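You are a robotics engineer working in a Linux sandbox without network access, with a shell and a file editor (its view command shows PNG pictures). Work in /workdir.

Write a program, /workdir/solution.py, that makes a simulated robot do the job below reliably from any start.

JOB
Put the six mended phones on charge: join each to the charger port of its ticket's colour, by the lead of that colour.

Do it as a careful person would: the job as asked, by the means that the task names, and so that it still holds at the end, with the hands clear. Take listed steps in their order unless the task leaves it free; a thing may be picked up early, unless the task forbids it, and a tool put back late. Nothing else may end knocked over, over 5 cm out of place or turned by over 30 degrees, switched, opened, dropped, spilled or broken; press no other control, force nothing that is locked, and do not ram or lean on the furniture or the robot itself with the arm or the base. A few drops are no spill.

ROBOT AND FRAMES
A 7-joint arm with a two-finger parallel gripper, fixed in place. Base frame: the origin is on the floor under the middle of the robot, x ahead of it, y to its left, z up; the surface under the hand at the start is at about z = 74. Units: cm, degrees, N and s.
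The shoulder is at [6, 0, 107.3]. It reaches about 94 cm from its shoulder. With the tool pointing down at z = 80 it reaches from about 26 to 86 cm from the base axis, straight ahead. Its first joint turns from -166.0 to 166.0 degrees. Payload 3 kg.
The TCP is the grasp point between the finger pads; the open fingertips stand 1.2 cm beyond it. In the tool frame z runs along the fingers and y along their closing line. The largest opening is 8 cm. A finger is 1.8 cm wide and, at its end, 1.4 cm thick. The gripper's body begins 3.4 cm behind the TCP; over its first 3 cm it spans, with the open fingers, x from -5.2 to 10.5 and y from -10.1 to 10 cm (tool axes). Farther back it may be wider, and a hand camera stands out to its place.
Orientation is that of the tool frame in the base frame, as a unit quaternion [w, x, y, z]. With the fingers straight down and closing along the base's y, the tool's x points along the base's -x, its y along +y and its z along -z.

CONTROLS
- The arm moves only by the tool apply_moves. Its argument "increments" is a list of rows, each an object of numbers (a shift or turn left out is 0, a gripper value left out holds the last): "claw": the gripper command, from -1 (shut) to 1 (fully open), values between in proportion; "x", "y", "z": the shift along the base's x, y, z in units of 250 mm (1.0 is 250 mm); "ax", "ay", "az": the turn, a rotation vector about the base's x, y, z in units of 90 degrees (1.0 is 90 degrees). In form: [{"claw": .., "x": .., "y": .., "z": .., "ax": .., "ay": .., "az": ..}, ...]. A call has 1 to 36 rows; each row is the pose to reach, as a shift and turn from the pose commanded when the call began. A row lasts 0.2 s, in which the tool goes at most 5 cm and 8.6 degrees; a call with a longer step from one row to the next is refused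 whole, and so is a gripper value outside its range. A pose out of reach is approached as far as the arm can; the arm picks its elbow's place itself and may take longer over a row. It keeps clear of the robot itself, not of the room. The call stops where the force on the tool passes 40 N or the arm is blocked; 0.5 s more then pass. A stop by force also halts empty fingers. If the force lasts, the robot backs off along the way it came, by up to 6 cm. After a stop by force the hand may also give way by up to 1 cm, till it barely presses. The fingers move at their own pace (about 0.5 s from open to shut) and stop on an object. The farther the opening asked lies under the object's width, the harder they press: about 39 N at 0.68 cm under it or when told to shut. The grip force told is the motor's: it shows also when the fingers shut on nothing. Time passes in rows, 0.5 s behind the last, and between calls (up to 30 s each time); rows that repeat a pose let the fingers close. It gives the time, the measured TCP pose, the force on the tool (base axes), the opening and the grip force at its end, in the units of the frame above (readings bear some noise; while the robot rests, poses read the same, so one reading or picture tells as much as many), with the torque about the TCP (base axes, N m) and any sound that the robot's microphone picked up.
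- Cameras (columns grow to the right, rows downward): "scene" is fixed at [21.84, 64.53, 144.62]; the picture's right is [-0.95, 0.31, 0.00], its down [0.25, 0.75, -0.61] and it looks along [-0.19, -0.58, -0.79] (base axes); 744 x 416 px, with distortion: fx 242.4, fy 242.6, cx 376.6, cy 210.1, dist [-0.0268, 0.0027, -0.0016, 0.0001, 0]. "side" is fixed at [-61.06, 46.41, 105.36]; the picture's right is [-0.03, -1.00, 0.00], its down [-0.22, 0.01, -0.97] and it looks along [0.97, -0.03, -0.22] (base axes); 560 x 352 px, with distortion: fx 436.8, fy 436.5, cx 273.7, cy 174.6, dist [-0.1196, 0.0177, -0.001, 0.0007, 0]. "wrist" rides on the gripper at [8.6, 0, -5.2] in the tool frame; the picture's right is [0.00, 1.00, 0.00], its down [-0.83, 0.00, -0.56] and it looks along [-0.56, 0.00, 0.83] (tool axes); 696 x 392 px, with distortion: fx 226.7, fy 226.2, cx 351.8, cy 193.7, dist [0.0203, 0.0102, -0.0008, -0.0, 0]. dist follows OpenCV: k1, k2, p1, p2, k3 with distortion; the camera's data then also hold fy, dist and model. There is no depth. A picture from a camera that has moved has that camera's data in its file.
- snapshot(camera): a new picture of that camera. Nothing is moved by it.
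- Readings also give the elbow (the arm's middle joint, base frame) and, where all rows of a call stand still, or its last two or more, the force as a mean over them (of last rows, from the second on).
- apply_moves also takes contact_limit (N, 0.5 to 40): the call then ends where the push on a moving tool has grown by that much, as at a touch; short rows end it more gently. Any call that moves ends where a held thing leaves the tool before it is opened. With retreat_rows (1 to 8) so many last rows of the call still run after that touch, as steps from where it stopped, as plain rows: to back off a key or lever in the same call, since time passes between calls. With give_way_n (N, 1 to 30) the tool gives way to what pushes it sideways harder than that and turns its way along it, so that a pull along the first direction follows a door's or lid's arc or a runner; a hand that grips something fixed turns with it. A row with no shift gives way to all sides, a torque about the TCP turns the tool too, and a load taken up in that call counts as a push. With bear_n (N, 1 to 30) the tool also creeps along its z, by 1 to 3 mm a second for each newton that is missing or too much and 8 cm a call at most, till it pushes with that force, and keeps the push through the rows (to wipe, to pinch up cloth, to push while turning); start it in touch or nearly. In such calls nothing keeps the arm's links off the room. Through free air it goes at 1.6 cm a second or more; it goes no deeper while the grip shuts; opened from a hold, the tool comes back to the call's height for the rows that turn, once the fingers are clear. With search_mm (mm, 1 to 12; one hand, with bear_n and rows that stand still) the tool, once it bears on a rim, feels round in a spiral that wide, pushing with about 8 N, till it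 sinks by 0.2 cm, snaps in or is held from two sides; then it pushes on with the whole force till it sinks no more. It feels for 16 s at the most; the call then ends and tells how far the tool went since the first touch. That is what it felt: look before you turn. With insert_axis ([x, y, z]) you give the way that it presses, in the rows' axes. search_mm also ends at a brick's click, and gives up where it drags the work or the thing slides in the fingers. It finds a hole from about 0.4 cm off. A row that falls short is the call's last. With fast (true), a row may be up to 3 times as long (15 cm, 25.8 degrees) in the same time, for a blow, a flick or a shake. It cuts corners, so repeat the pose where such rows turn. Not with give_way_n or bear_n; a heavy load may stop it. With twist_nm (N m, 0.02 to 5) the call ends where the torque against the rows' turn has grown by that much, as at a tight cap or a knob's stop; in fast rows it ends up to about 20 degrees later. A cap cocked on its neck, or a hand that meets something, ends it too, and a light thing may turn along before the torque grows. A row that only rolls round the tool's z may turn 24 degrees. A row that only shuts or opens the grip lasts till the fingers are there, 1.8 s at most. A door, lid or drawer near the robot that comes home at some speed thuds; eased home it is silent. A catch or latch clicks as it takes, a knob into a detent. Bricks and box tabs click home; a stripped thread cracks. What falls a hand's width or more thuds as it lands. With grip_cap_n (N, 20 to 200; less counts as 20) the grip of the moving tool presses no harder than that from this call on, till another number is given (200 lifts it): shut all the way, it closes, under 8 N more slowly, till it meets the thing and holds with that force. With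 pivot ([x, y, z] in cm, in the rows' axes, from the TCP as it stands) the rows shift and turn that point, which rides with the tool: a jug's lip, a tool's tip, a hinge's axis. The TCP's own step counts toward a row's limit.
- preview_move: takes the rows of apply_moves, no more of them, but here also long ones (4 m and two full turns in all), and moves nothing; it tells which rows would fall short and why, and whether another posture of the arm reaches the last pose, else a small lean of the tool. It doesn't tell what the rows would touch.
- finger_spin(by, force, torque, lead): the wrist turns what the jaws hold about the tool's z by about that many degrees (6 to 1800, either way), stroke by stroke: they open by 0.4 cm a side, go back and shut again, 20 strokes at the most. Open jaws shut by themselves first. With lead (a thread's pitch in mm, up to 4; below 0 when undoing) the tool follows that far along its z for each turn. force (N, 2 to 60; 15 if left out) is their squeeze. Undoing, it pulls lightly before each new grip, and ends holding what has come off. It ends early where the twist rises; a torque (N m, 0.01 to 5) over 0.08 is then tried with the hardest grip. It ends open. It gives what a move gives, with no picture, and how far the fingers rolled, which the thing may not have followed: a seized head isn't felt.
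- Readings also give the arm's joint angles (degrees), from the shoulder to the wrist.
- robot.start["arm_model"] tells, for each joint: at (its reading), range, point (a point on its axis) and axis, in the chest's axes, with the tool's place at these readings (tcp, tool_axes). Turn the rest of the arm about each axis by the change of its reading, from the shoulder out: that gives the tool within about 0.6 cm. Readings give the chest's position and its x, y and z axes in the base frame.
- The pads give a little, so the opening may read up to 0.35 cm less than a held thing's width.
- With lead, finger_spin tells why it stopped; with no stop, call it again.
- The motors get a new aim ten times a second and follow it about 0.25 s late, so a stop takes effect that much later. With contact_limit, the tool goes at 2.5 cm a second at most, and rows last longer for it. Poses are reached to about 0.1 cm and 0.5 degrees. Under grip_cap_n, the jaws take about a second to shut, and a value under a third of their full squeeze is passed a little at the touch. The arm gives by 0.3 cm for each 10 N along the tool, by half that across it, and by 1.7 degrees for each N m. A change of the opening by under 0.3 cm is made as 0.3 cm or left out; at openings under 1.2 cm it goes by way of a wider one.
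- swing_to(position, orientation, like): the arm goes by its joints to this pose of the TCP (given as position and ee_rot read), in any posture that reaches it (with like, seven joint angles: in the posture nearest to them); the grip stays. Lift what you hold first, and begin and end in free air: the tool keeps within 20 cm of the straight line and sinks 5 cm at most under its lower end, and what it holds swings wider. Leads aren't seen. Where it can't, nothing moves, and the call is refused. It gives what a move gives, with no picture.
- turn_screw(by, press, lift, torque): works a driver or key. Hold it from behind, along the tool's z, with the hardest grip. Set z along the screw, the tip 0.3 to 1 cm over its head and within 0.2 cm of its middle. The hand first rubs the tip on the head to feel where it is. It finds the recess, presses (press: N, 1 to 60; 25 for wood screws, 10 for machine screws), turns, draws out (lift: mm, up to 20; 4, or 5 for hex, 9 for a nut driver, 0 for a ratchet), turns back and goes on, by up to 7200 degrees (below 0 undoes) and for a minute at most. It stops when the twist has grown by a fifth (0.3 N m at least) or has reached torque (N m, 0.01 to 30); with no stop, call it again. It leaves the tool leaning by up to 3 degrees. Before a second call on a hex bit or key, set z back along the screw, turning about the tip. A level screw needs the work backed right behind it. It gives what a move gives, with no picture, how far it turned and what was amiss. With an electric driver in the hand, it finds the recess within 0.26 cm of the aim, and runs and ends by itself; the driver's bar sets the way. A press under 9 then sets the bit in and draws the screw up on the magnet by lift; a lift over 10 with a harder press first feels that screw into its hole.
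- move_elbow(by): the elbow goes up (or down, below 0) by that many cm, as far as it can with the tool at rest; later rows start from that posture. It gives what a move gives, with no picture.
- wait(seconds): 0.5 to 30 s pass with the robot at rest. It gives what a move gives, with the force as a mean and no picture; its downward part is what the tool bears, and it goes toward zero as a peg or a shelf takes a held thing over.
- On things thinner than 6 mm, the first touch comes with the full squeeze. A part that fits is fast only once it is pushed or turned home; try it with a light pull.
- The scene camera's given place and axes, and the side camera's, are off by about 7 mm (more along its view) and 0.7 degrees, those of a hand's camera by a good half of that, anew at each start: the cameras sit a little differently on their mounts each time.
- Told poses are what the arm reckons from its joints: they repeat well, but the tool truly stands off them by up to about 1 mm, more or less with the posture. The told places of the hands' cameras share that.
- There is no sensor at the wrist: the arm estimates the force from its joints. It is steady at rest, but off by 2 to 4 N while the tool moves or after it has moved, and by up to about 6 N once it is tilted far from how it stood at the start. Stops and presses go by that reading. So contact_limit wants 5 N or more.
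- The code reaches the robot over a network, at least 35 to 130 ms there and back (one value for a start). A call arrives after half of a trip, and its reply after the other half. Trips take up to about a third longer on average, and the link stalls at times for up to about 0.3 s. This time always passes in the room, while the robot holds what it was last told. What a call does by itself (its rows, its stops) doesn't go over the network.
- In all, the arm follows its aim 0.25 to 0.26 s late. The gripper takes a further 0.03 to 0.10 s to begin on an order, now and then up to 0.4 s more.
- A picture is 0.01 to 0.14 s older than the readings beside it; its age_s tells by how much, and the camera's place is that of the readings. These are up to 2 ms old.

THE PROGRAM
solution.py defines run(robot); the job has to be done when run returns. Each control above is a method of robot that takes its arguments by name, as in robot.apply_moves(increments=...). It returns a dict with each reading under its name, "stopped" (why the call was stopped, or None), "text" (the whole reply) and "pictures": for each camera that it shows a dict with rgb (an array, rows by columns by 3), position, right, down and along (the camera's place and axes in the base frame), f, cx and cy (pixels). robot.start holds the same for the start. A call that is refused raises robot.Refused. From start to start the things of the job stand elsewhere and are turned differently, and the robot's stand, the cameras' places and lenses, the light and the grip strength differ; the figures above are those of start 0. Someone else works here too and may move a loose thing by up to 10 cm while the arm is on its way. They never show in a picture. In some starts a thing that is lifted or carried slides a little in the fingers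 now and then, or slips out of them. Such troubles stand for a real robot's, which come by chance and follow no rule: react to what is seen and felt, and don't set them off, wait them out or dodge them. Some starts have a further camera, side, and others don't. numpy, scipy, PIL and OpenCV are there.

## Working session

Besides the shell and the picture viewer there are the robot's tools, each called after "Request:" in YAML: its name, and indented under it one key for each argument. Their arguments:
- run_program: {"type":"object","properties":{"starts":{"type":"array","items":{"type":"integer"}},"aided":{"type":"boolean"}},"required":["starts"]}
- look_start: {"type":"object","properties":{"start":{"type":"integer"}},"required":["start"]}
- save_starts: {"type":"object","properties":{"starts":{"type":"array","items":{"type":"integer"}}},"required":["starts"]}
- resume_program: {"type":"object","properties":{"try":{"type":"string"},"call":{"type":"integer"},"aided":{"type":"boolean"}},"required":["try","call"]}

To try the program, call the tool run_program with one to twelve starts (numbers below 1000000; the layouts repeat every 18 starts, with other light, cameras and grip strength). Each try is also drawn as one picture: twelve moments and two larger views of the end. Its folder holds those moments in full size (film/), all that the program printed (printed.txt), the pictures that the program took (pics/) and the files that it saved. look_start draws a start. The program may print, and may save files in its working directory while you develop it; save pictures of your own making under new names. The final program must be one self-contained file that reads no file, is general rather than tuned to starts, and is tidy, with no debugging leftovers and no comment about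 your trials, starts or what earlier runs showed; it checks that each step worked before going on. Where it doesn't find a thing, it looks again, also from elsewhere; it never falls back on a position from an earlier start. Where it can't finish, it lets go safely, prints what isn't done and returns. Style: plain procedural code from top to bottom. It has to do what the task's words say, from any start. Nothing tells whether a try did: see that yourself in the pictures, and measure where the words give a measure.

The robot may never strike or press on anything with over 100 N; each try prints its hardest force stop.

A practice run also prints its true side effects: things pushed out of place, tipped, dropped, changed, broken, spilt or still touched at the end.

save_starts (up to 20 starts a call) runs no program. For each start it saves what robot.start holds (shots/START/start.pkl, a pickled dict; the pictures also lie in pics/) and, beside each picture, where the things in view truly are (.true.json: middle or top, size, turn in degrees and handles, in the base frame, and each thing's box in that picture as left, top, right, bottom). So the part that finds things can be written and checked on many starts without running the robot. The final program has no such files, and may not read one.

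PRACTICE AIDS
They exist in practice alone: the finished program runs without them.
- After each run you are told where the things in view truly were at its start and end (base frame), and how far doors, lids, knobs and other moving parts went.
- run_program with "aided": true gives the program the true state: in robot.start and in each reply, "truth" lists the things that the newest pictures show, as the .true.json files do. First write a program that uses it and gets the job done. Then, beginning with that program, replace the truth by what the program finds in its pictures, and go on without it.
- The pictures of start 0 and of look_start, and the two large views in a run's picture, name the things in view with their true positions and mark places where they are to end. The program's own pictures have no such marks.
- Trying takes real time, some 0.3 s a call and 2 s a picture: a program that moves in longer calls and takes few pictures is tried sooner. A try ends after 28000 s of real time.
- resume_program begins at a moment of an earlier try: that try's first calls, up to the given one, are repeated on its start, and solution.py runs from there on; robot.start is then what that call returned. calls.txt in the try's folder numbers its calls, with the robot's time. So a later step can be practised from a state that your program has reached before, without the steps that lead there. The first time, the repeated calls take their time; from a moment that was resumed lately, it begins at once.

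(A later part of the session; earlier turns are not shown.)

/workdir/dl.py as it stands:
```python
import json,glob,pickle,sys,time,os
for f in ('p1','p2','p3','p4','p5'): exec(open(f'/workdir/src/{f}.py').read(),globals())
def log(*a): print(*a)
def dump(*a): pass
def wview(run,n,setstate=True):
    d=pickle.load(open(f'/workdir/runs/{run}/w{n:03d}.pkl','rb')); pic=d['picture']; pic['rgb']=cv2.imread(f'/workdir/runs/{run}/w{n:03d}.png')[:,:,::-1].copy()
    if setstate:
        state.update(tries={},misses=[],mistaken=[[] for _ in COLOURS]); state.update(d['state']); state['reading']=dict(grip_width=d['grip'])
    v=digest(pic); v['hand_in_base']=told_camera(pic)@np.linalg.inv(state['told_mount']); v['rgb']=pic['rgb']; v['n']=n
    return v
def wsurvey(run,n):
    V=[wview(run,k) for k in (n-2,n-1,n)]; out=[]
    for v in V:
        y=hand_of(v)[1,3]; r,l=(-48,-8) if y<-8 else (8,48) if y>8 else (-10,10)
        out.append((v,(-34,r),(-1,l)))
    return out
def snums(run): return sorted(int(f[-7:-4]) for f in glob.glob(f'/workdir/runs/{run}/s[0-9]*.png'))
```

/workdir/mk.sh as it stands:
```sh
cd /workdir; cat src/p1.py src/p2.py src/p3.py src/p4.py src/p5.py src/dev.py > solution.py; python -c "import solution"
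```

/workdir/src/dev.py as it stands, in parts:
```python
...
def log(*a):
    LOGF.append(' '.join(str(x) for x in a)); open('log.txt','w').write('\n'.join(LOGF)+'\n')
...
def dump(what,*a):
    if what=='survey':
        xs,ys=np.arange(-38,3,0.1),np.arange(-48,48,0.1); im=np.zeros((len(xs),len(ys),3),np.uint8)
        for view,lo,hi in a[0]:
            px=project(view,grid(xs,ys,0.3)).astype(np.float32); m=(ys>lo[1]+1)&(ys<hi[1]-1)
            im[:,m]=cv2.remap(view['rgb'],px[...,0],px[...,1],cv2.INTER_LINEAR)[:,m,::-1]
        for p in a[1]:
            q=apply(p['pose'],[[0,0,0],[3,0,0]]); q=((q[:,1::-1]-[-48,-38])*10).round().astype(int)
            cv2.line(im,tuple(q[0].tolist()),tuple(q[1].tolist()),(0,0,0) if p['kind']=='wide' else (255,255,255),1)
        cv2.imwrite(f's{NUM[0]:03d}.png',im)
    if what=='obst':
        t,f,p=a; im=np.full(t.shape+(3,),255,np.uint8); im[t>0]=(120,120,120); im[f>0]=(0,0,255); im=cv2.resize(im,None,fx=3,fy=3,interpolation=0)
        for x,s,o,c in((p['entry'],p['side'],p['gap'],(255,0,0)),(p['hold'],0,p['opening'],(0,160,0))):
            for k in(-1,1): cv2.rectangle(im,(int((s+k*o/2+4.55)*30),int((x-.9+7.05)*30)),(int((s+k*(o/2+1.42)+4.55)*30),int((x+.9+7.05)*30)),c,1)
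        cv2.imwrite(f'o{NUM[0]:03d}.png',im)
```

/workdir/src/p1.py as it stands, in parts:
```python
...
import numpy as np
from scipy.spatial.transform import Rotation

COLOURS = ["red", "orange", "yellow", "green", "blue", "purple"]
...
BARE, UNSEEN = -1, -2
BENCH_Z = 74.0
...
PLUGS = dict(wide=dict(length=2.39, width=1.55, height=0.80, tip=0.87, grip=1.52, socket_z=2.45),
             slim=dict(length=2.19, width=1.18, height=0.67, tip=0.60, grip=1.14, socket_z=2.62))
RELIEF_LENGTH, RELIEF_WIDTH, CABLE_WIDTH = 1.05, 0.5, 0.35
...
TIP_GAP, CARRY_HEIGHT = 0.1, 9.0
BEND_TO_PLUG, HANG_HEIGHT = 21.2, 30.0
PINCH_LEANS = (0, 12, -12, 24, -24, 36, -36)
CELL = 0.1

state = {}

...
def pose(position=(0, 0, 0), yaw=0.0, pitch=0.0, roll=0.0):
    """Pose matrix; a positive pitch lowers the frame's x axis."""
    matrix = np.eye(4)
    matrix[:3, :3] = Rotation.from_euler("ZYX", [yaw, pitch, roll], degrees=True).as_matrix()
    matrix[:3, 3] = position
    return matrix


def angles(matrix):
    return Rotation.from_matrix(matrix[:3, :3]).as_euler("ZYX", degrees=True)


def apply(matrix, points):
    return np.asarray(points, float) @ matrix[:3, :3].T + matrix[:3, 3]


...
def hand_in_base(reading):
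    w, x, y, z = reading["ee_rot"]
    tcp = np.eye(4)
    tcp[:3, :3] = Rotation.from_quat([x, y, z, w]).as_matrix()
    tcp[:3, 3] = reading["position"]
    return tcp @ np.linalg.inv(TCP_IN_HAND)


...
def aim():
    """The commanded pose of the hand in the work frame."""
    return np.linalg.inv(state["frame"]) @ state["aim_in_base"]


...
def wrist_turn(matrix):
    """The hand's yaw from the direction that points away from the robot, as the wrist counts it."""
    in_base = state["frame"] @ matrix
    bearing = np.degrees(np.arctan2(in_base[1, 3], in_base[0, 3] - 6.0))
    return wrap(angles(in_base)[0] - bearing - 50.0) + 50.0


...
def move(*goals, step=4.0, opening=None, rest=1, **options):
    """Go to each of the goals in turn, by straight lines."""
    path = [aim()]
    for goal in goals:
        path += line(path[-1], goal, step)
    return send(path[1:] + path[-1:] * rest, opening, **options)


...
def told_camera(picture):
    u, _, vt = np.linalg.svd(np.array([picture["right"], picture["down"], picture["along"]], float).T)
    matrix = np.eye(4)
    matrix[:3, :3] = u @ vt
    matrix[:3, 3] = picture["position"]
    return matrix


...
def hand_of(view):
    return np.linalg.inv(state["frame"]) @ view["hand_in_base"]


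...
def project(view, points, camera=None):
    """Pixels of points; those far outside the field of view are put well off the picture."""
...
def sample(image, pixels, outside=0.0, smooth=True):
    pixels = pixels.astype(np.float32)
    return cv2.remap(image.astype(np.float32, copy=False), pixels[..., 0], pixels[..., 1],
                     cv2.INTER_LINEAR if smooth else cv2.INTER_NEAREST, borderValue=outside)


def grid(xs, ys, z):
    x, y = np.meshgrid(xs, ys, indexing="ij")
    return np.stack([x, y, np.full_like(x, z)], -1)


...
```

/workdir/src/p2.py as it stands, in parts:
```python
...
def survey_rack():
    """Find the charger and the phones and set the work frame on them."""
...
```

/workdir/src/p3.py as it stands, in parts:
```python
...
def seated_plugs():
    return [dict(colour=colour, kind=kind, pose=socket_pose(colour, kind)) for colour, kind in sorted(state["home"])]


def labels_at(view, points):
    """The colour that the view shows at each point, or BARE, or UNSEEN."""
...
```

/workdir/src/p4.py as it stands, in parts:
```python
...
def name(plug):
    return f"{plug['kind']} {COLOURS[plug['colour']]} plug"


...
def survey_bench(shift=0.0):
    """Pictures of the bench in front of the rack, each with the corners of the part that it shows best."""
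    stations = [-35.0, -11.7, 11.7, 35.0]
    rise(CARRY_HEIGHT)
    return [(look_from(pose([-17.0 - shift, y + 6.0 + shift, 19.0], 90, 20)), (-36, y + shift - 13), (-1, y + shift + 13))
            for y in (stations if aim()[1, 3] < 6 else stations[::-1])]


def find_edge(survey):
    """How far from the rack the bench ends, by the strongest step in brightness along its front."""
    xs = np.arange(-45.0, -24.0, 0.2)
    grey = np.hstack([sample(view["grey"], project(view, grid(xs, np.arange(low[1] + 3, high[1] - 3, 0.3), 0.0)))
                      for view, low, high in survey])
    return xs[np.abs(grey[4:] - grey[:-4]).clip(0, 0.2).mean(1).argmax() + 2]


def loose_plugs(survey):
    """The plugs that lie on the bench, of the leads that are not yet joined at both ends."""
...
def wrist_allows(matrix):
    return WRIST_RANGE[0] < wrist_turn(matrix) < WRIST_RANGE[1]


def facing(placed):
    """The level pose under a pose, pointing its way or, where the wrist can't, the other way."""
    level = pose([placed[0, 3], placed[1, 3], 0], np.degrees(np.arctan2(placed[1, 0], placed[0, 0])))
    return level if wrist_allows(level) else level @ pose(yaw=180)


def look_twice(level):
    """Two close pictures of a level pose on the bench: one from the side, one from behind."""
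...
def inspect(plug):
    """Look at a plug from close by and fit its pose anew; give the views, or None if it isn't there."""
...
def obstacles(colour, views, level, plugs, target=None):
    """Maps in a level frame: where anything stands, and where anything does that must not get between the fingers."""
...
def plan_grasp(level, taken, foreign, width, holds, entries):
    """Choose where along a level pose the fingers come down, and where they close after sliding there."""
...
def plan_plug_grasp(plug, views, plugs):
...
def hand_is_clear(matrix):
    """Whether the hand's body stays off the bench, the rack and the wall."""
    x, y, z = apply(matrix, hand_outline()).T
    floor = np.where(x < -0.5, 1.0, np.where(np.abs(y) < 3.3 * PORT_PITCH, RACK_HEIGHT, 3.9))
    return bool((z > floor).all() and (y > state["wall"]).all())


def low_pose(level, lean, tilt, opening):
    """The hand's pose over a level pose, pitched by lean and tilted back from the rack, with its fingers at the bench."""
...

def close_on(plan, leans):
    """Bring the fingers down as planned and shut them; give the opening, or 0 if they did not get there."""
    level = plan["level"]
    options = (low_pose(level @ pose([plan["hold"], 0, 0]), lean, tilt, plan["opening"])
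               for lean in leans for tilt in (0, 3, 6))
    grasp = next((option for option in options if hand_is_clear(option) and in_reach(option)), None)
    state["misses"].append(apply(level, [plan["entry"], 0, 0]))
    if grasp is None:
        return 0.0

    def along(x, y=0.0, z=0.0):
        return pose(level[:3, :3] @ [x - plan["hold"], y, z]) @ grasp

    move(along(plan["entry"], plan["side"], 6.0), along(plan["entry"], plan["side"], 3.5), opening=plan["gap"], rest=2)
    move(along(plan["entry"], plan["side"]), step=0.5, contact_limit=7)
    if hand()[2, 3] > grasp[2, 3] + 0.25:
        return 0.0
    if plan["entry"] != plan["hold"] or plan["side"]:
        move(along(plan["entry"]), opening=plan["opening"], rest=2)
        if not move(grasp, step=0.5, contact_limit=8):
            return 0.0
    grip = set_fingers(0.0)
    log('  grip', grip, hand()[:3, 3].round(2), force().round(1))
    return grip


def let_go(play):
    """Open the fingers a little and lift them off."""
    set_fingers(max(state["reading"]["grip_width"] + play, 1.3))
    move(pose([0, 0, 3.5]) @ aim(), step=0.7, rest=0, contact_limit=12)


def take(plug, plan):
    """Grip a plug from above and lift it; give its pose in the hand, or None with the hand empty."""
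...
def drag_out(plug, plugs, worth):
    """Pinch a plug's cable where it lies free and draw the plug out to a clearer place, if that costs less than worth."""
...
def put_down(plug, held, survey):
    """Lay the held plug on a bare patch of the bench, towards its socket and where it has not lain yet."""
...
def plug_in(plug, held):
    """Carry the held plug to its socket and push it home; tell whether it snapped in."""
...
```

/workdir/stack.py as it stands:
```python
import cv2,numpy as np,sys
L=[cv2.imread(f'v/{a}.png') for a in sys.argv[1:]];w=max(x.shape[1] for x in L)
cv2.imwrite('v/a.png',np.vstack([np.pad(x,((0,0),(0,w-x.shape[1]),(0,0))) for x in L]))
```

View /workdir/v/a.png

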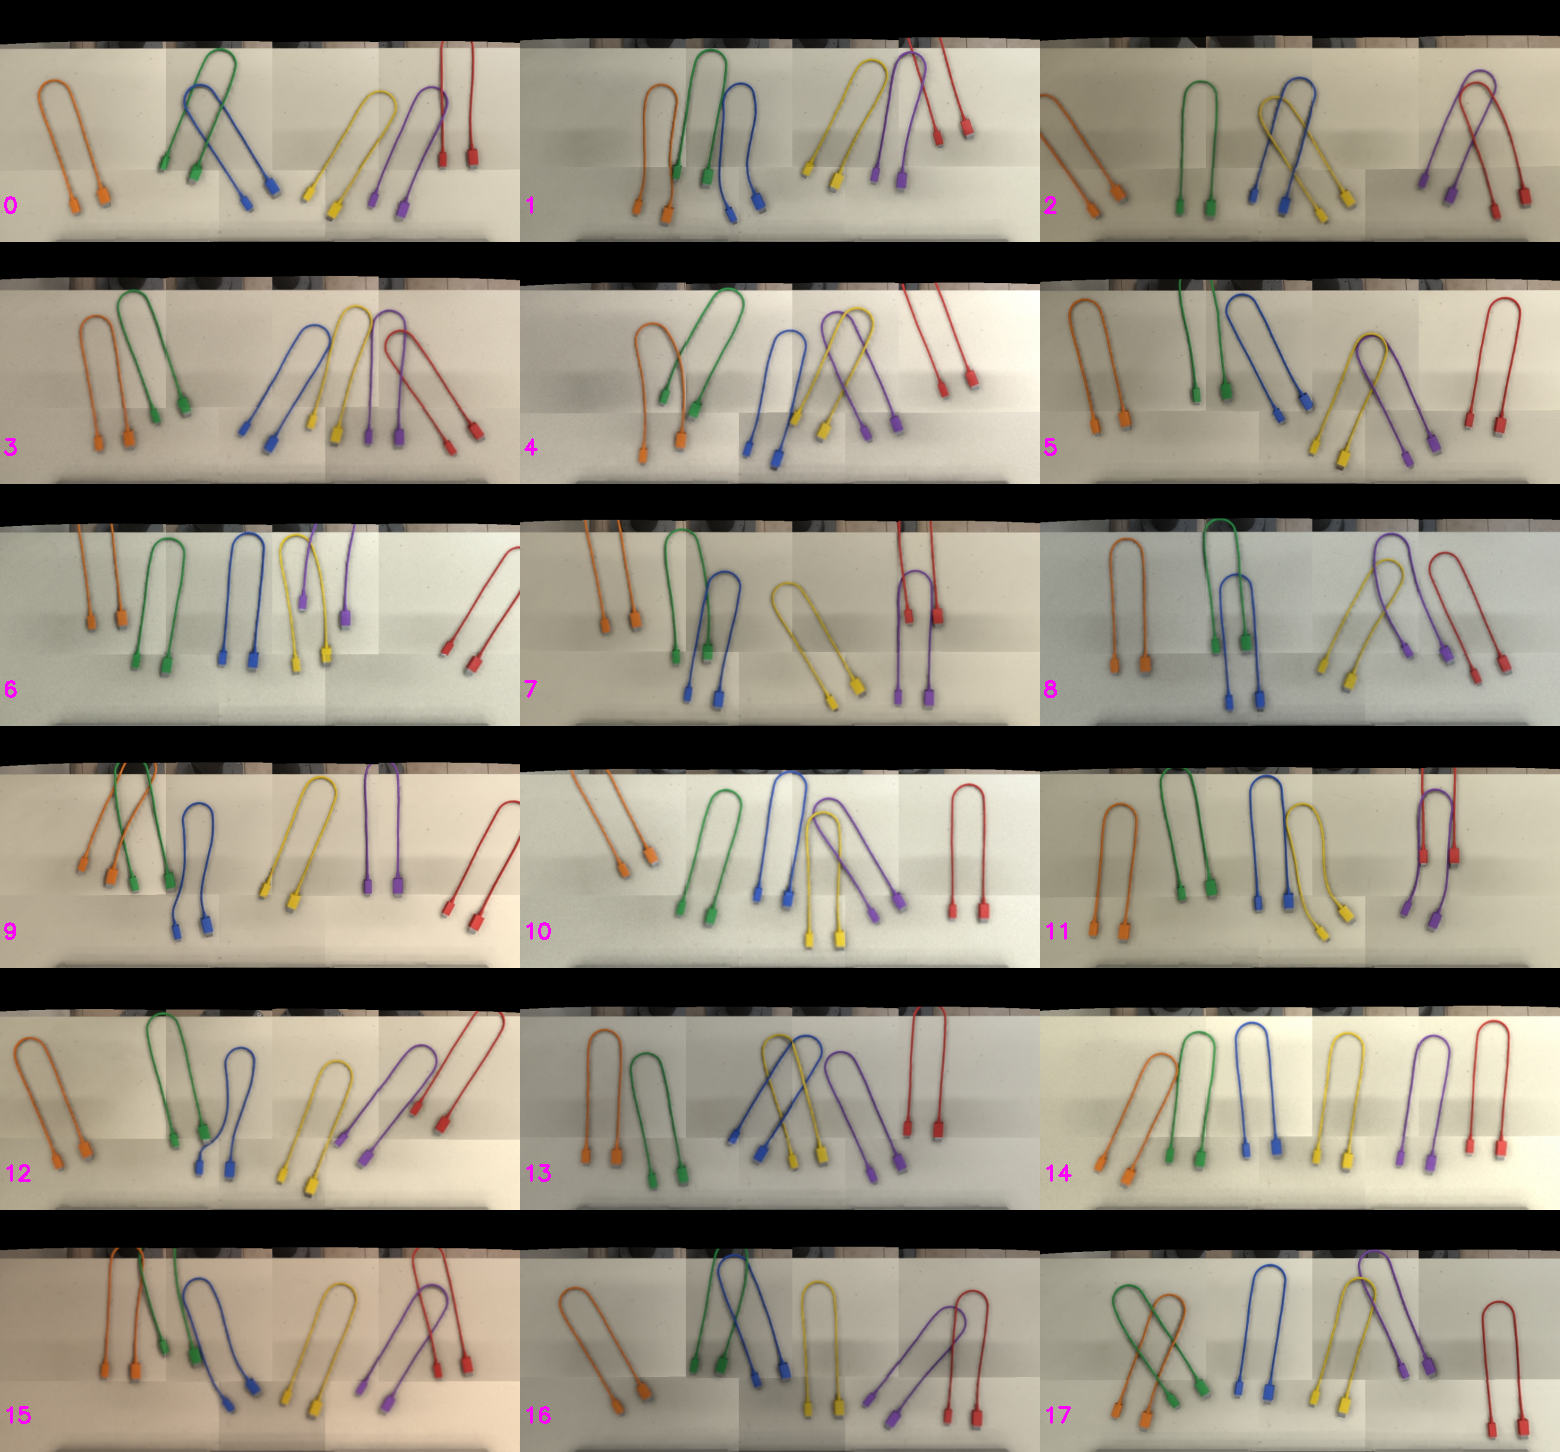

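```bash
cd /workdir && cp -r src old/src_013 && cat > src/p6.py <<'E'
# ---------------------------------------------------------------- laying a lead out

def lead_cells(colour, parts):
    """The points of the bench that a lead covers in these views, each taken between its two corners."""
    cells = []
    for view, low, high in parts:
        points = grid(np.arange(max(low[0], state["edge"] + 0.2), high[0], CELL), np.arange(low[1], high[1], CELL), 0.2)
        own = cv2.erode(np.uint8(labels_at(view, points) == colour), np.ones((2, 2)))
        _, pieces, stats, _ = cv2.connectedComponentsWithStats(own)
        cells.append(points[(pieces > 0) & (stats[pieces, 4] * CELL ** 2 > 0.25)])
    return np.vstack(cells)


def find_bend(cells, front):
    """The middle of the cells that lie farthest from the lead's plugs."""
    distance = np.linalg.norm(cells - front, axis=1)
    far = cells[distance > distance.max() - 0.6]
    return far[np.linalg.norm(far - cells[distance.argmax()], axis=1) < 6.0].mean(0)


def cable_spots(cells, centre, radius):
    """Level poses along the cable that covers these cells, within radius of centre."""
    spots, left = [], cells[np.linalg.norm(cells - centre, axis=1) < radius]
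    while len(left):
        seed = left[np.linalg.norm(left - centre, axis=1).argmin()]
        near = cells[np.linalg.norm(cells - seed, axis=1) < 0.8]
        _, extent, axes = np.linalg.svd(near - near.mean(0), full_matrices=False)
        if len(near) > 12 and extent[0] > 2.5 * extent[1]:
            spots.append(pose([*near.mean(0)[:2], 0], np.degrees(np.arctan2(axes[0, 1], axes[0, 0]))))
        left = left[np.linalg.norm(left - seed, axis=1) > 0.5]
    return spots


def plan_pinch(colour, views, lead, to_wide, y, plugs):
    """Where to pinch the cable near the bend of a lead, and the pose in which to lay that spot down at y."""
    bend, plans = lead[:3, 3], []
    for spot in cable_spots(lead_cells(colour, [(views[1], bend - 9, bend + 9)]), bend, 8.0):
        skew = np.degrees(np.arcsin(abs(spot[:3, 0] @ lead[:3, 0])))
        distance = np.linalg.norm(spot[:3, 3] - bend)
        central = skew < 50 and distance < 3.5
        for level in (spot, spot @ pose(yaw=180)):
            laid = pose([state["edge"] + 3.0, y, 0], 90.0 * np.sign(level[:3, 0] @ to_wide))
            if not wrist_allows(level) or central and not wrist_allows(laid):
                continue
            plan = plan_grasp(level, *obstacles(colour, views, level, plugs), CABLE_WIDTH + 0.2, [0.0], [])
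            plan["cost"] += 0.25 * distance + (0.01 * skew if central else 2.5)
            plan["cost"] += 0.002 * abs(wrist_turn(level) - wrist_turn(aim()))
            plans.append(dict(plan, laid=laid if central else None))
    return next((plan for plan in sorted(plans, key=lambda it: it["cost"])[:20]
                 if grasp_pose(plan, PINCH_LEANS, [0]) is not None), None)


def hang_and_lay(laid):
    """Lift the pinched lead till it hangs free, then lower it on an arc, plugs first, to end with the hand at laid."""
    start, top = aim(), BEND_TO_PLUG + 3.5
    y, yaw = max(start[1, 3], state["wall"] + 12.0), angles(start)[0]
    lift = [pose([max(start[0, 3], -25.0), y, top], yaw), pose([-19.0, y, HANG_HEIGHT], yaw)]
    if not move(*map(reachable, lift), step=1.0, rest=0, contact_limit=8):
        if state["reading"]["grip_width"] > 0.1:
            move(pose([0, 0, 0.5]) @ start, step=1.0, contact_limit=12)
        return False
    arc = [pose([(top - 1.0) * (1 - np.sin(angle)), 0, 0.2 + top * np.cos(angle)]) @ laid
           for angle in np.radians(np.arange(0, 91, 10))]
    over = [pose([-19.0, laid[1, 3], HANG_HEIGHT], angles(laid)[0]), arc[1] @ pose([0, 0, 3.0])]
    return move(*map(reachable, over), step=1.6, rest=3) and move(*map(reachable, arc[1:]), step=1.3)


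def lay_out(colour, cells, y, plugs):
    """Lift a lead by its bend, out of the others, and lay it straight at y; tell whether it now lies there.

    A bend that can't be pinched, as it hangs over the bench's edge or lies under another lead, is drawn out first.
    """
    ends = {plug["kind"]: plug["pose"][:3, 3] for plug in plugs if plug["colour"] == colour}
    front = np.mean(list(ends.values()), 0) if ends else cells[cells[:, 0].argmax()]
    bend = find_bend(cells, front)
    yaw = np.degrees(np.arctan2(front[1] - bend[1], front[0] - bend[0]))
    views = look_twice(facing(pose([*bend[:2], 0], yaw + (-90 if bend[1] < -30 else 90))))
    cells = lead_cells(colour, [(views[1], bend - 7, bend + 7)])
    if not len(cells) or np.linalg.norm(find_bend(cells, front) - bend) > 4.0:
        log('  bend moved', bend.round(1))
        return False
    lead = pose([*find_bend(cells, front)[:2], 0], yaw)
    to_wide = lead[:3, 1] * (np.sign(lead[:3, 1] @ (ends["wide"] - ends["slim"])) if len(ends) == 2 else 1.0)
    plan = plan_pinch(colour, views, lead, to_wide, y, plugs)
    if plan is None:
        log('  no pinch')
        return False
    log('  pinch', lead[:2, 3].round(1), round(float(np.linalg.norm(front - bend)), 1), 'spot', plan["level"][:2, 3].round(1), angles(plan["level"])[0].round(), 'c', round(plan["cost"], 1), 'DRAG' if plan["laid"] is None else angles(plan["laid"])[0].round())
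    dump('obst', *obstacles(colour, views, plan["level"], plugs), plan)
    done = False
    if 0.1 < close_on(plan, PINCH_LEANS, [0]) < 0.45:
        state["misses"].pop()
        if plan["laid"] is None:
            ahead = np.clip(-9.0 - front[0], 3.5, 12.0) if front[0] < -9.0 else -3.5
            move(pose(lead[:3, 0] * ahead + [0, 0, 0.3]) @ aim(), step=0.8, contact_limit=8)
        else:
            done = hang_and_lay(plan["laid"])
    let_go(1.0)
    return done


E
cat > src/p5.py <<'E'
# ---------------------------------------------------------------- the job

def forget_pulled_plugs(survey):
    """Count a plug as loose again where the pictures show its socket empty."""
    for plug in seated_plugs():
        top = grid(np.linspace(-0.8, 0.8, 9), np.linspace(-0.4, 0.4, 5), PLUGS[plug["kind"]]["height"] / 2)
        seen = np.array([labels_at(view, apply(plug["pose"], top)) for view, _, _ in survey])
        if np.sum(seen == plug["colour"]) < np.sum(seen == BARE):
            log('  PULLED', name(plug), np.sum(seen == plug["colour"]), np.sum(seen == BARE))
            state["home"].remove((plug["colour"], plug["kind"]))


def ends_home(colour):
    return sum((colour, kind) in state["home"] for kind in PLUGS)


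def gaps_to_others(colour, cells, points):
    """How far each of the points lies from the nearest other lead."""
    others = [part for other, part in enumerate(cells) if other != colour]
    return cKDTree(np.vstack(others + [[[0.0, 0.0, 100.0]]])).query(points)[0]


def laying_place(colour, cells):
    """The y, best beyond the last phone on its side, at which a lead's plugs would lie clear, and how badly it fits."""
    ys = np.sign(state["phones"][colour][1]) * np.arange(10.0, 35.1, 0.5)
    gaps = np.min([gaps_to_others(colour, cells, grid(np.arange(-13.0, -5.0), ys + side, 0.2)).min(0)
                   for side in (-4.0, 4.0)], 0)
    cost = 2.0 * np.maximum(4.5 - gaps, 0.0) + 0.2 * np.abs(np.abs(ys) - 32.0)
    return ys[cost.argmin()], cost.min()


def lies_ready(colour, cells, ends):
    """Whether a lead lies by itself, out on the side of its phone."""
    outward = max(plug["pose"][1, 3] * np.sign(state["phones"][colour][1]) for plug in ends)
    return 26.0 < outward < 38.0 and gaps_to_others(colour, cells, cells[colour]).min() > 1.0


def next_lead(cells, plugs, goes):
    """Finish a begun lead; else take one whose laying place is free, those of the inner phones first."""
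    def cost(colour):
        if ends_home(colour):
            return 30.0 * (goes[colour] - 8)
        return (laying_place(colour, cells)[1] + 0.15 * abs(state["phones"][colour][1]) + 3.0 * max(goes[colour] - 2, 0)
                - 10.0 * (colour in state["on_top"]) + 1.0 * (cells[colour][:, 0].min() < state["edge"] + 0.5))

    seen = [colour for colour in state["phones"] if len(cells[colour]) > 50
            and (not ends_home(colour) or any(plug["colour"] == colour for plug in plugs))]
    return min(seen, key=cost, default=None)


def attend_to(plug, plugs, survey):
    """One go at a plug: draw it out if it is hemmed in, else take it and plug it in or lay it down better."""
    state["tries"].setdefault(name(plug), []).append(plug["pose"])
    views = inspect(plug)
    if not views:
        return
    plan = plan_plug_grasp(plug, views, plugs)
    if plan["cost"] > 6.0 and drag_out(plug, plugs, plan["cost"] - 2.0):
        return
    held = take(plug, plan)
    if held is None:
        return
    if held[0, 0] > 0 and abs(angles(held)[2]) < 20 and plug_in(plug, held):
        state["home"].add((plug["colour"], plug["kind"]))
    else:
        put_down(plug, held, survey)


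def join_leads():
    goes, blind = [0] * len(COLOURS), 0
    for turn in range(MOST_GOES):
        survey = survey_bench(4.0 * blind)
        forget_pulled_plugs(survey)
        if turn == 0:
            state["edge"] = find_edge(survey)
        cells = [lead_cells(colour, survey) for colour in range(len(COLOURS))]
        state["wall"] = min(state["wall"], np.vstack(cells)[:, 1].min(initial=0.0) - 0.3)
        plugs = loose_plugs(survey)
        dump('survey', survey, plugs)
        colour = next_lead(cells, plugs, goes)
        blind = blind + 1 if colour is None else 0
        if len(state["home"]) == 2 * len(state["phones"]) or blind > 2:
            return
        if colour is None:
            continue
        goes[colour] += 1
        ends = [plug for plug in plugs if plug["colour"] == colour]
        if ends_home(colour) or len(ends) == 2 and (colour in state["on_top"] or lies_ready(colour, cells, ends)):
            plug = min(ends, key=lambda it: abs(it["pose"][1, 3]))
            log(turn, name(plug), 'of', len(plugs), plug["pose"][:3, 3].round(1), angles(plug["pose"]).round(), 't', state["reading"]["time_s"])
            state["on_top"] = state["on_top"][1:]
            attend_to(plug, [other for other in plugs if other is not plug], survey)
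        else:
            y = laying_place(colour, cells)[0]
            log(turn, 'LAY', COLOURS[colour], y, round(laying_place(colour, cells)[1], 1), 't', state["reading"]["time_s"])
            state["on_top"] = [colour] * 2 if lay_out(colour, cells[colour], y, plugs) else []


def run(robot):
    state.update(robot=robot, reading=robot.start, frame=pose([0, 0, BENCH_Z]), aim_in_base=hand_in_base(robot.start),
                 home=set(), tries={}, misses=[], mistaken=[[] for _ in COLOURS], on_top=[], wall=-45.5)
    state["told_mount"] = np.linalg.inv(hand_in_base(robot.start)) @ told_camera(robot.start["pictures"]["wrist"])
    state["mount"] = state["told_mount"]
    if not survey_rack():
        print("Not done: the charger was not found.")
        return
    join_leads()
    print('home', len(state["home"]), 't', state["reading"]["time_s"])


E
python - <<'E'
import re
p=open('src/p1.py').read()
p=p.replace("from scipy.spatial.transform","from scipy.spatial import cKDTree\nfrom scipy.spatial.transform").replace("BEND_TO_PLUG, HANG_HEIGHT = 21.2, 30.0","BEND_TO_PLUG, HANG_HEIGHT = 21.2, 32.0").replace("CELL = 0.1\n","CELL = 0.1\nMOST_GOES = 34\n")
open('src/p1.py','w').write(p)
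p=open('src/p4.py').read()
p=p.replace("stations = [-35.0, -11.7, 11.7, 35.0]","stations = [-36.0, -18.0, 0.0, 18.0, 36.0]").replace("(-36, y + shift - 13), (-1, y + shift + 13))","(-36, y + shift - 12), (-1, y + shift + 12))")
p=p.replace('''def close_on(plan, leans):
    """Bring the fingers down as planned and shut them; give the opening, or 0 if they did not get there."""
    level = plan["level"]
    options = (low_pose(level @ pose([plan["hold"], 0, 0]), lean, tilt, plan["opening"])
               for lean in leans for tilt in (0, 3, 6))
    grasp = next((option for option in options if hand_is_clear(option) and in_reach(option)), None)
''','''def grasp_pose(plan, leans, tilts):
    """The hand's pose for a planned grasp, with the first lean and tilt at which it has room and reach."""
    options = (low_pose(plan["level"] @ pose([plan["hold"], 0, 0]), lean, tilt, plan["opening"])
               for lean in leans for tilt in tilts)
    return next((option for option in options if hand_is_clear(option) and in_reach(option)), None)


def close_on(plan, leans, tilts=(0, 3, 6)):
    """Bring the fingers down as planned and shut them; give the opening, or 0 if they did not get there."""
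    level, grasp = plan["level"], grasp_pose(plan, leans, tilts)
''').replace("""    if grasp is None:
        return 0.0
""","""    if grasp is None:
        log('  no grasp pose')
        return 0.0
""")
open('src/p4.py','w').write(p)
p=open('dl.py').read()
p=p.replace("('p1','p2','p3','p4','p5')","('p1','p2','p3','p4','p6','p5')")
p=p[:p.index('def wsurvey')]+'''def wsurvey(run,n):
    V=[wview(run,k) for k in range(n-4,n+1)]; out=[]
    for v in V:
        y=hand_of(v)[1,3]-6
        out.append((v,(-36,y-12),(-1,y+12)))
    return out
def snums(run): return sorted(int(f[-7:-4]) for f in glob.glob(f'/workdir/runs/{run}/s[0-9]*.png'))
'''
open('dl.py','w').write(p)
p=open('src/dev.py').read()
p=p.replace("m=(ys>lo[1]+1)&(ys<hi[1]-1)","m=((ys>lo[1]+3)|(lo[1]<-44))&((ys<hi[1]-3)|(hi[1]>44))")
open('src/dev.py','w').write(p)
E
echo 'cd /workdir; cat src/p1.py src/p2.py src/p3.py src/p4.py src/p6.py src/p5.py src/dev.py > solution.py; python -c "import solution"' > mk.sh; sh mk.sh
cat > t1.py <<'E'
exec(open('dl.py').read())
run='013_start3'
sv=[]
for k in range(8,12):
    v=wview(run,k); y=hand_of(v)[1,3]-6; sv.append((v,(-36,y-13),(-1,y+13)))
state['edge']=find_edge(sv); state['on_top']=[]
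t=time.time(); cells=[lead_cells(c,sv) for c in range(6)]; print([len(c) for c in cells], time.time()-t)
plugs=loose_plugs(sv); print(time.time()-t)
print([laying_place(c,cells) for c in range(6)], next_lead(cells,plugs,[0]*6), time.time()-t)
for c in range(6):
    ends=[p for p in plugs if p['colour']==c]; print(c,lies_ready(c,cells,ends), find_bend(cells[c],np.mean([p['pose'][:3,3] for p in ends],0)).round(1))
views=[wview(run,12),wview(run,13)]; state['edge']=-33.2; state['aim_in_base']=views[1]['hand_in_base']
in_reach=lambda m:True
t=time.time(); p=plan_pinch(1,views,pose([-28.4,-30.4,0],10),np.array([0,1,0]),-33,plugs); print(p, time.time()-t)
E
python t1.py
```

```text
[1673, 2731, 2044, 1371, 2484, 1178] 0.051445960998535156
4.873956203460693
[(np.float64(32.0), np.float64(0.0)), (np.float64(-32.0), np.float64(0.0)), (np.float64(15.0), np.float64(8.672874341206454)), (np.float64(32.0), np.float64(8.723960127659307)), (np.float64(-31.0), np.float64(6.148203023766254)), (np.float64(-31.0), np.float64(6.148203023766254))] 1 4.922625780105591
0 False [-25.4  20.7   0.2]
1 True [-28.3 -30.1   0.2]
2 False [-29.8  14.9   0.2]
3 False [-32.6 -23.9   0.2]
4 False [-26.3   8.5   0.2]
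5 False [-26.   17.1   0.2]
{'cost': np.float64(0.07305519130208687), 'hold': 0.0, 'opening': 1.4500000000000002, 'entry': np.float64(0.0), 'gap': 1.4500000000000002, 'side': 0.0, 'level': array([[  0.25767801,   0.96623084,   0.        , -28.34      ],
       [ -0.96623084,   0.25767801,  -0.        , -30.43333333],
       [ -0.        ,   0.        ,   1.        ,   0.        ],
       [  0.        ,   0.        ,   0.        ,   1.        ]]), 'laid': array([[ 2.22044605e-16,  1.00000000e+00,  0.00000000e+00,
        -3.02000000e+01],
       [-1.00000000e+00,  2.22044605e-16, -0.00000000e+00,
        -3.30000000e+01],
       [-0.00000000e+00,  0.00000000e+00,  1.00000000e+00,
         0.00000000e+00],
       [ 0.00000000e+00,  0.00000000e+00,  0.00000000e+00,
         1.00000000e+00]])} 0.6444816589355469
```

```bash
cd /workdir && cat >> t1.py <<'E'
COL=[(0,0,255),(0,128,255),(0,220,220),(0,160,0),(255,0,0),(200,0,160)]
im=np.full((380,960,3),255,np.uint8)
for c in range(6):
    q=((cells[c][:,:2]-[-38,-48])*10).round().astype(int).clip(0,[379,959]); im[q[:,0],q[:,1]]=COL[c]
v=sv[2][0]; lab=np.full(v['label'].shape+(3,),255,np.uint8)
for c in range(6): lab[v['label']==c]=COL[c]
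cv2.imwrite('v/b.png',im); cv2.imwrite('v/c.png',np.hstack([v['rgb'][:,:,::-1],lab]))
E
python t1.py >/dev/null; python stack.py b c
```

```text
(no output)
```

View /workdir/v/a.png

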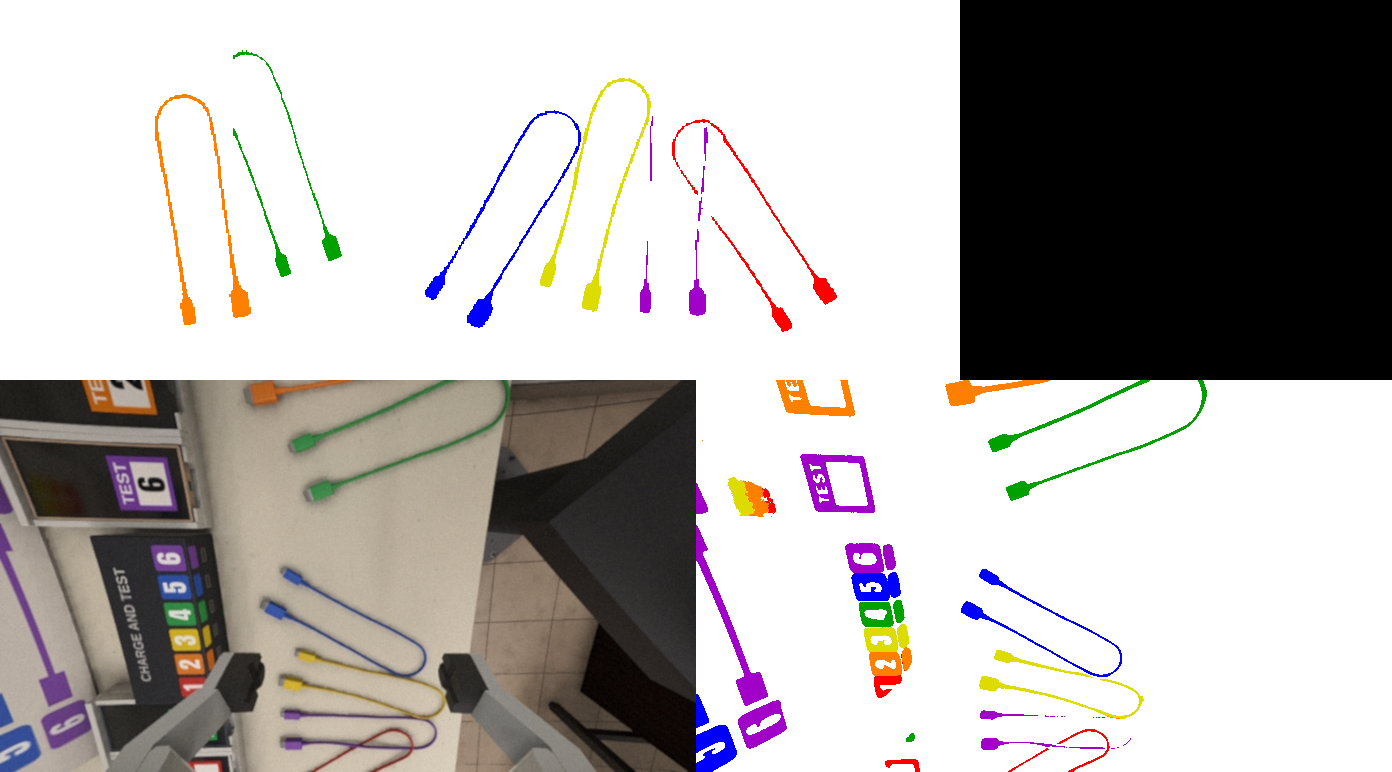

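```bash
cd /workdir && python - <<'E'
p=open('src/p6.py').read()
p=p.replace('''        own = cv2.erode(np.uint8(labels_at(view, points) == colour), np.ones((2, 2)))
        _, pieces, stats, _ = cv2.connectedComponentsWithStats(own)
        cells.append(points[(pieces > 0) & (stats[pieces, 4] * CELL ** 2 > 0.25)])''','''        label, tint = labels_at(view, points), sample(view["maps"][colour], project(view, points))
        own = (label == colour) | (label == BARE) & (tint > 0.15)
        _, pieces, stats, _ = cv2.connectedComponentsWithStats(np.uint8(own))
        size, sure = stats[:, 4] * CELL ** 2, np.bincount(pieces[label == colour], minlength=len(stats))
        cells.append(points[own & ((size > 0.5) & (sure > 0.1 * stats[:, 4]))[pieces]])''')
open('src/p6.py','w').write(p)
E
ls runs/010_start0 | tr '\n' ' '; cat > t2.py <<'E'
exec(open('dl.py').read())
COL=[(0,0,255),(0,128,255),(0,220,220),(0,160,0),(255,0,0),(200,0,160)]
ims=[]
for s in range(18):
    run=f'010_start{s}'; ns=sorted(int(f[-7:-4]) for f in glob.glob(f'runs/{run}/w*.pkl'))
    V=[wview(run,k) for k in ns[6:]]
    if s==0: print([(hand_of(v)[:3,3].round(),angles(hand_of(v)).round()) for v in V])
    state['edge']=-33.2
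    sv=[(v,(-36,hand_of(v)[1,3]-20),(-1,hand_of(v)[1,3]+20)) for v in V]
    im=np.full((380,960,3),255,np.uint8)
    for c in range(6):
        ce=lead_cells(c,sv); q=((ce[:,:2]-[-38,-48])*10).round().astype(int).clip(0,[379,959]); im[q[:,0],q[:,1]]=COL[c]
    ims.append(cv2.resize(im,None,fx=0.5,fy=0.5,interpolation=cv2.INTER_AREA))
cv2.imwrite('v/a.png',np.vstack([np.hstack(ims[i:i+3]) for i in range(0,18,3)]))
E
python t2.py
```

```text
calls.txt film film.png log.txt pics printed.txt s010.png solution.py w001.pkl w001.png w002.pkl w002.png w003.pkl w003.png w004.pkl w004.png w005.pkl w005.png w006.pkl w006.png w007.pkl w007.png w008.pkl w008.png w009.pkl w009.png w010.pkl w010.png w011.pkl w011.png w012.pkl w012.png w013.pkl w013.png w014.pkl w014.png [(array([-9., 22., 14.]), array([-1.,  5.,  0.])), (array([-11.,  18.,  20.]), array([ 0., 15., -0.])), (array([-11.,  -0.,  20.]), array([-0., 15.,  0.])), (array([-11., -18.,  20.]), array([-0., 15., -0.])), (array([-17., -27.,  14.]), array([ 0., 22., -0.])), (array([-17.,  -9.,  14.]), array([ 0., 22., -0.])), (array([-17.,   9.,  14.]), array([ 0., 22.,  0.])), (array([-17.,  27.,  14.]), array([-0., 22., -0.]))]
```

View /workdir/v/a.png

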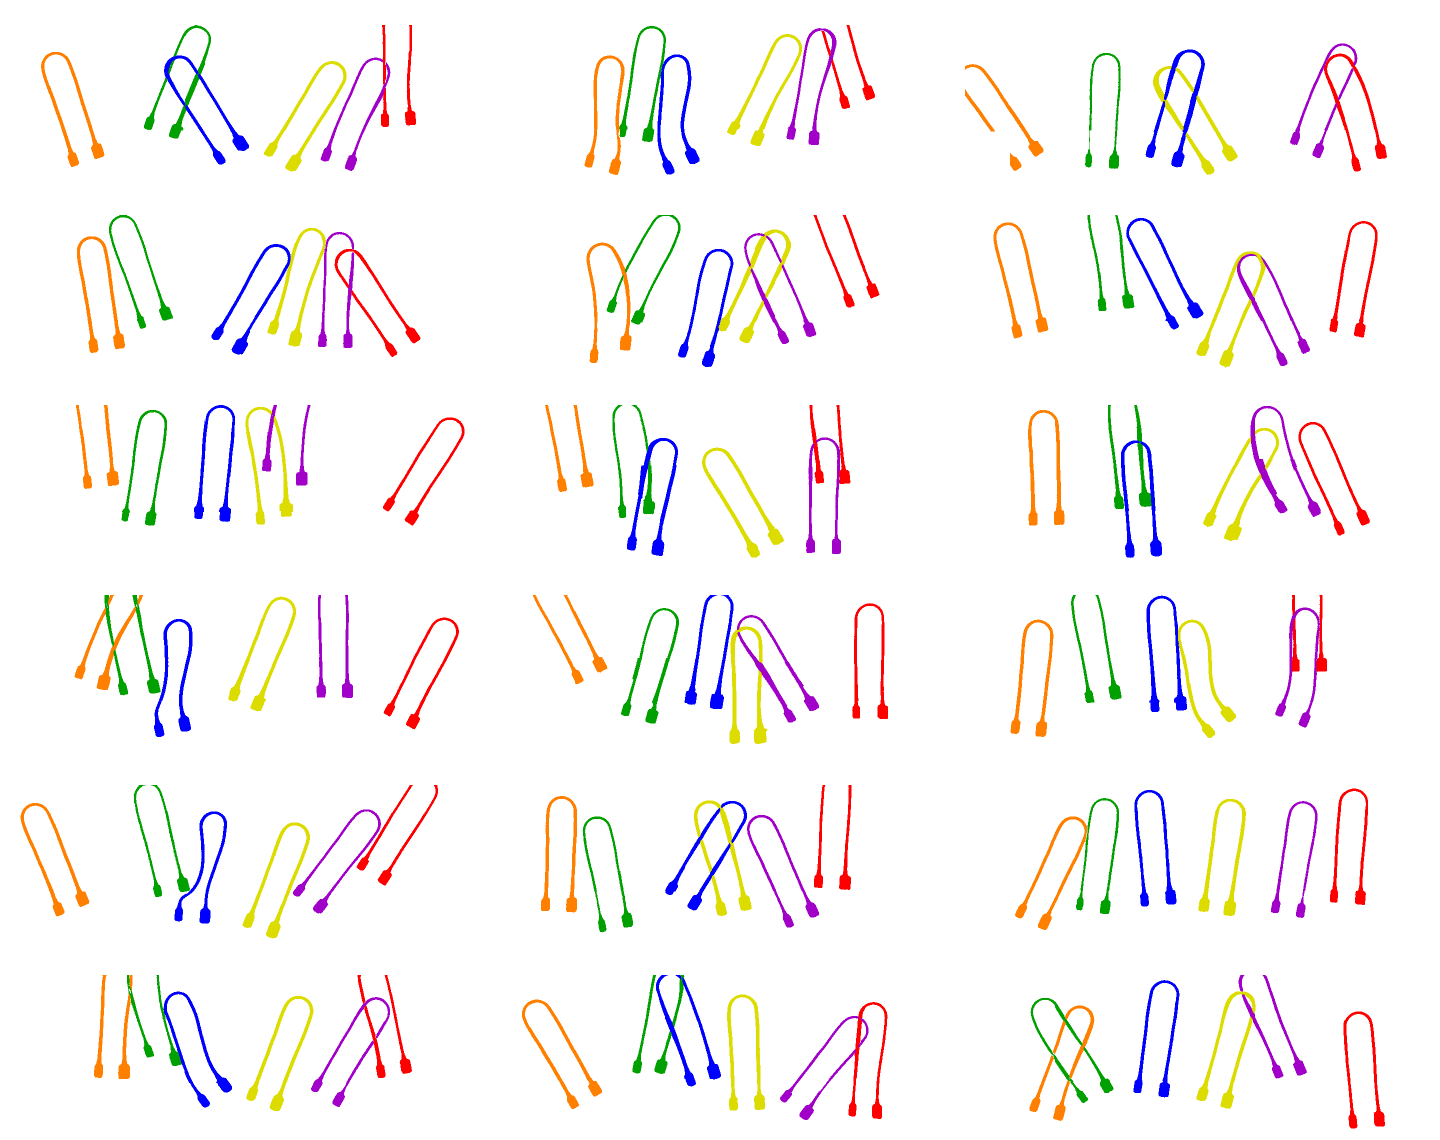

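```bash
cd /workdir && sh mk.sh
```

```text
(no output)
```

Request:
run_program:
  starts: [0,3]

```text
start 0: the program ran to its end; ended at 1898 s after 1353 calls; force stops 0; side effects: none; picture: runs/014_start0/film.png
truly, at the start (base frame, cm): yellow lead middle [13.6, 55.9, 74.2]; wide yellow plug middle [24.9, 61.3, 74.4], turned -77.0 degrees; slim yellow plug middle [26.0, 56.2, 74.3], turned -77.0 degrees; red lead middle [-4.4, 61.1, 74.3]; wide red plug middle [2.2, 71.4, 74.4], turned -41.0 degrees; slim red plug middle [6.0, 68.1, 74.3], turned -45.0 degrees; green lead middle [27.2, 32.8, 74.3]; wide green plug middle [37.1, 40.1, 74.5], turned -66.0 degrees; slim green plug middle [39.5, 35.2, 74.3], turned -65.0 degrees; purple lead middle [6.7, 62.3, 74.3]; wide purple plug middle [16.8, 69.3, 74.4], turned -65.0 degrees; slim purple plug middle [19.1, 64.6, 74.3], turned -65.0 degrees; orange lead middle [47.8, 19.9, 74.2]; wide orange plug middle [50.9, 31.9, 74.4], turned -27.0 degrees; slim orange plug middle [55.5, 29.6, 74.3], turned -27.0 degrees; blue lead middle [29.5, 38.5, 74.3]
truly, at the end (base frame, cm): yellow lead middle [17.9, 62.7, 76.1]; wide yellow plug middle [34.3, 57.8, 76.4], turned -46.0 degrees; slim yellow plug middle [12.9, 79.3, 76.6], turned -37.0 degrees; red lead middle [17.3, 60.6, 75.2]; wide red plug middle [30.0, 62.2, 76.4], turned -46.0 degrees; slim red plug middle [18.9, 73.5, 76.6], turned -44.0 degrees; green lead middle [43.1, 26.2, 75.4]; wide green plug middle [52.3, 34.7, 74.9], turned 162.0 degrees; slim green plug middle [48.1, 15.2, 74.5], turned -128.0 degrees; purple lead middle [41.9, 20.5, 74.5]; wide purple plug middle [41.9, 30.4, 74.5], turned -46.0 degrees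; slim purple plug middle [53.1, 30.9, 74.3], turned -32.0 degrees; orange lead middle [34.9, 43.4, 75.0]; wide orange plug middle [32.1, 60.0, 76.3], turned -46.0 degrees; slim orange plug middle [52.0, 40.2, 76.6], turned -54.0 degrees; blue lead middle [42.4, 35.7, 75.5]
home 8 t 1897.6

start 3: the program ran to its end; ended at 2007 s after 1391 calls; force stops 0; side effects: none; picture: runs/014_start3/film.png
truly, at the start (base frame, cm): yellow lead middle [12.6, 51.3, 74.2]; wide yellow plug middle [22.6, 59.4, 74.4], turned -59.0 degrees; slim yellow plug middle [24.0, 54.8, 74.3], turned -63.0 degrees; red lead middle [5.8, 63.0, 74.3]; wide red plug middle [5.7, 75.5, 74.4], turned -11.0 degrees; slim red plug middle [10.7, 74.4, 74.3], turned -12.0 degrees; green lead middle [34.5, 25.6, 74.2]; wide green plug middle [37.4, 37.6, 74.4], turned -26.0 degrees; slim green plug middle [42.1, 35.4, 74.3], turned -26.0 degrees; purple lead middle [8.3, 57.1, 74.3]; wide purple plug middle [15.5, 67.2, 74.4], turned -44.0 degrees; slim purple plug middle [19.0, 63.4, 74.3], turned -48.0 degrees; orange lead middle [42.9, 23.6, 74.2]; wide orange plug middle [47.9, 35.0, 74.4], turned -36.0 degrees; slim orange plug middle [52.1, 31.9, 74.3], turned -36.0 degrees; blue lead middle [20.4, 47.2, 74.2]
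truly, at the end (base frame, cm): yellow lead middle [17.4, 63.8, 76.3]; wide yellow plug middle [34.3, 57.9, 76.4], turned -48.0 degrees; slim yellow plug middle [12.7, 79.6, 76.6], turned 135.0 degrees; red lead middle [16.3, 59.5, 75.1]; wide red plug middle [29.9, 62.2, 76.4], turned 134.0 degrees; slim red plug middle [18.9, 73.4, 76.6], turned 139.0 degrees; green lead middle [23.9, 53.9, 75.3]; wide green plug middle [36.5, 55.7, 76.4], turned -47.0 degrees; slim green plug middle [25.1, 67.2, 76.6], turned -36.0 degrees; purple lead middle [35.2, 40.0, 75.1]; wide purple plug middle [41.0, 51.2, 76.4], turned -41.0 degrees; slim purple plug middle [46.1, 46.1, 76.6], turned -45.0 degrees; orange lead middle [35.1, 43.4, 75.1]; wide orange plug middle [32.1, 60.1, 76.4], turned -48.0 degrees; slim orange plug middle [52.1, 40.1, 76.6], turned -49.0 degrees; blue lead middle [41.5, 36.7, 75.4]
home 12 t 2006.6
```

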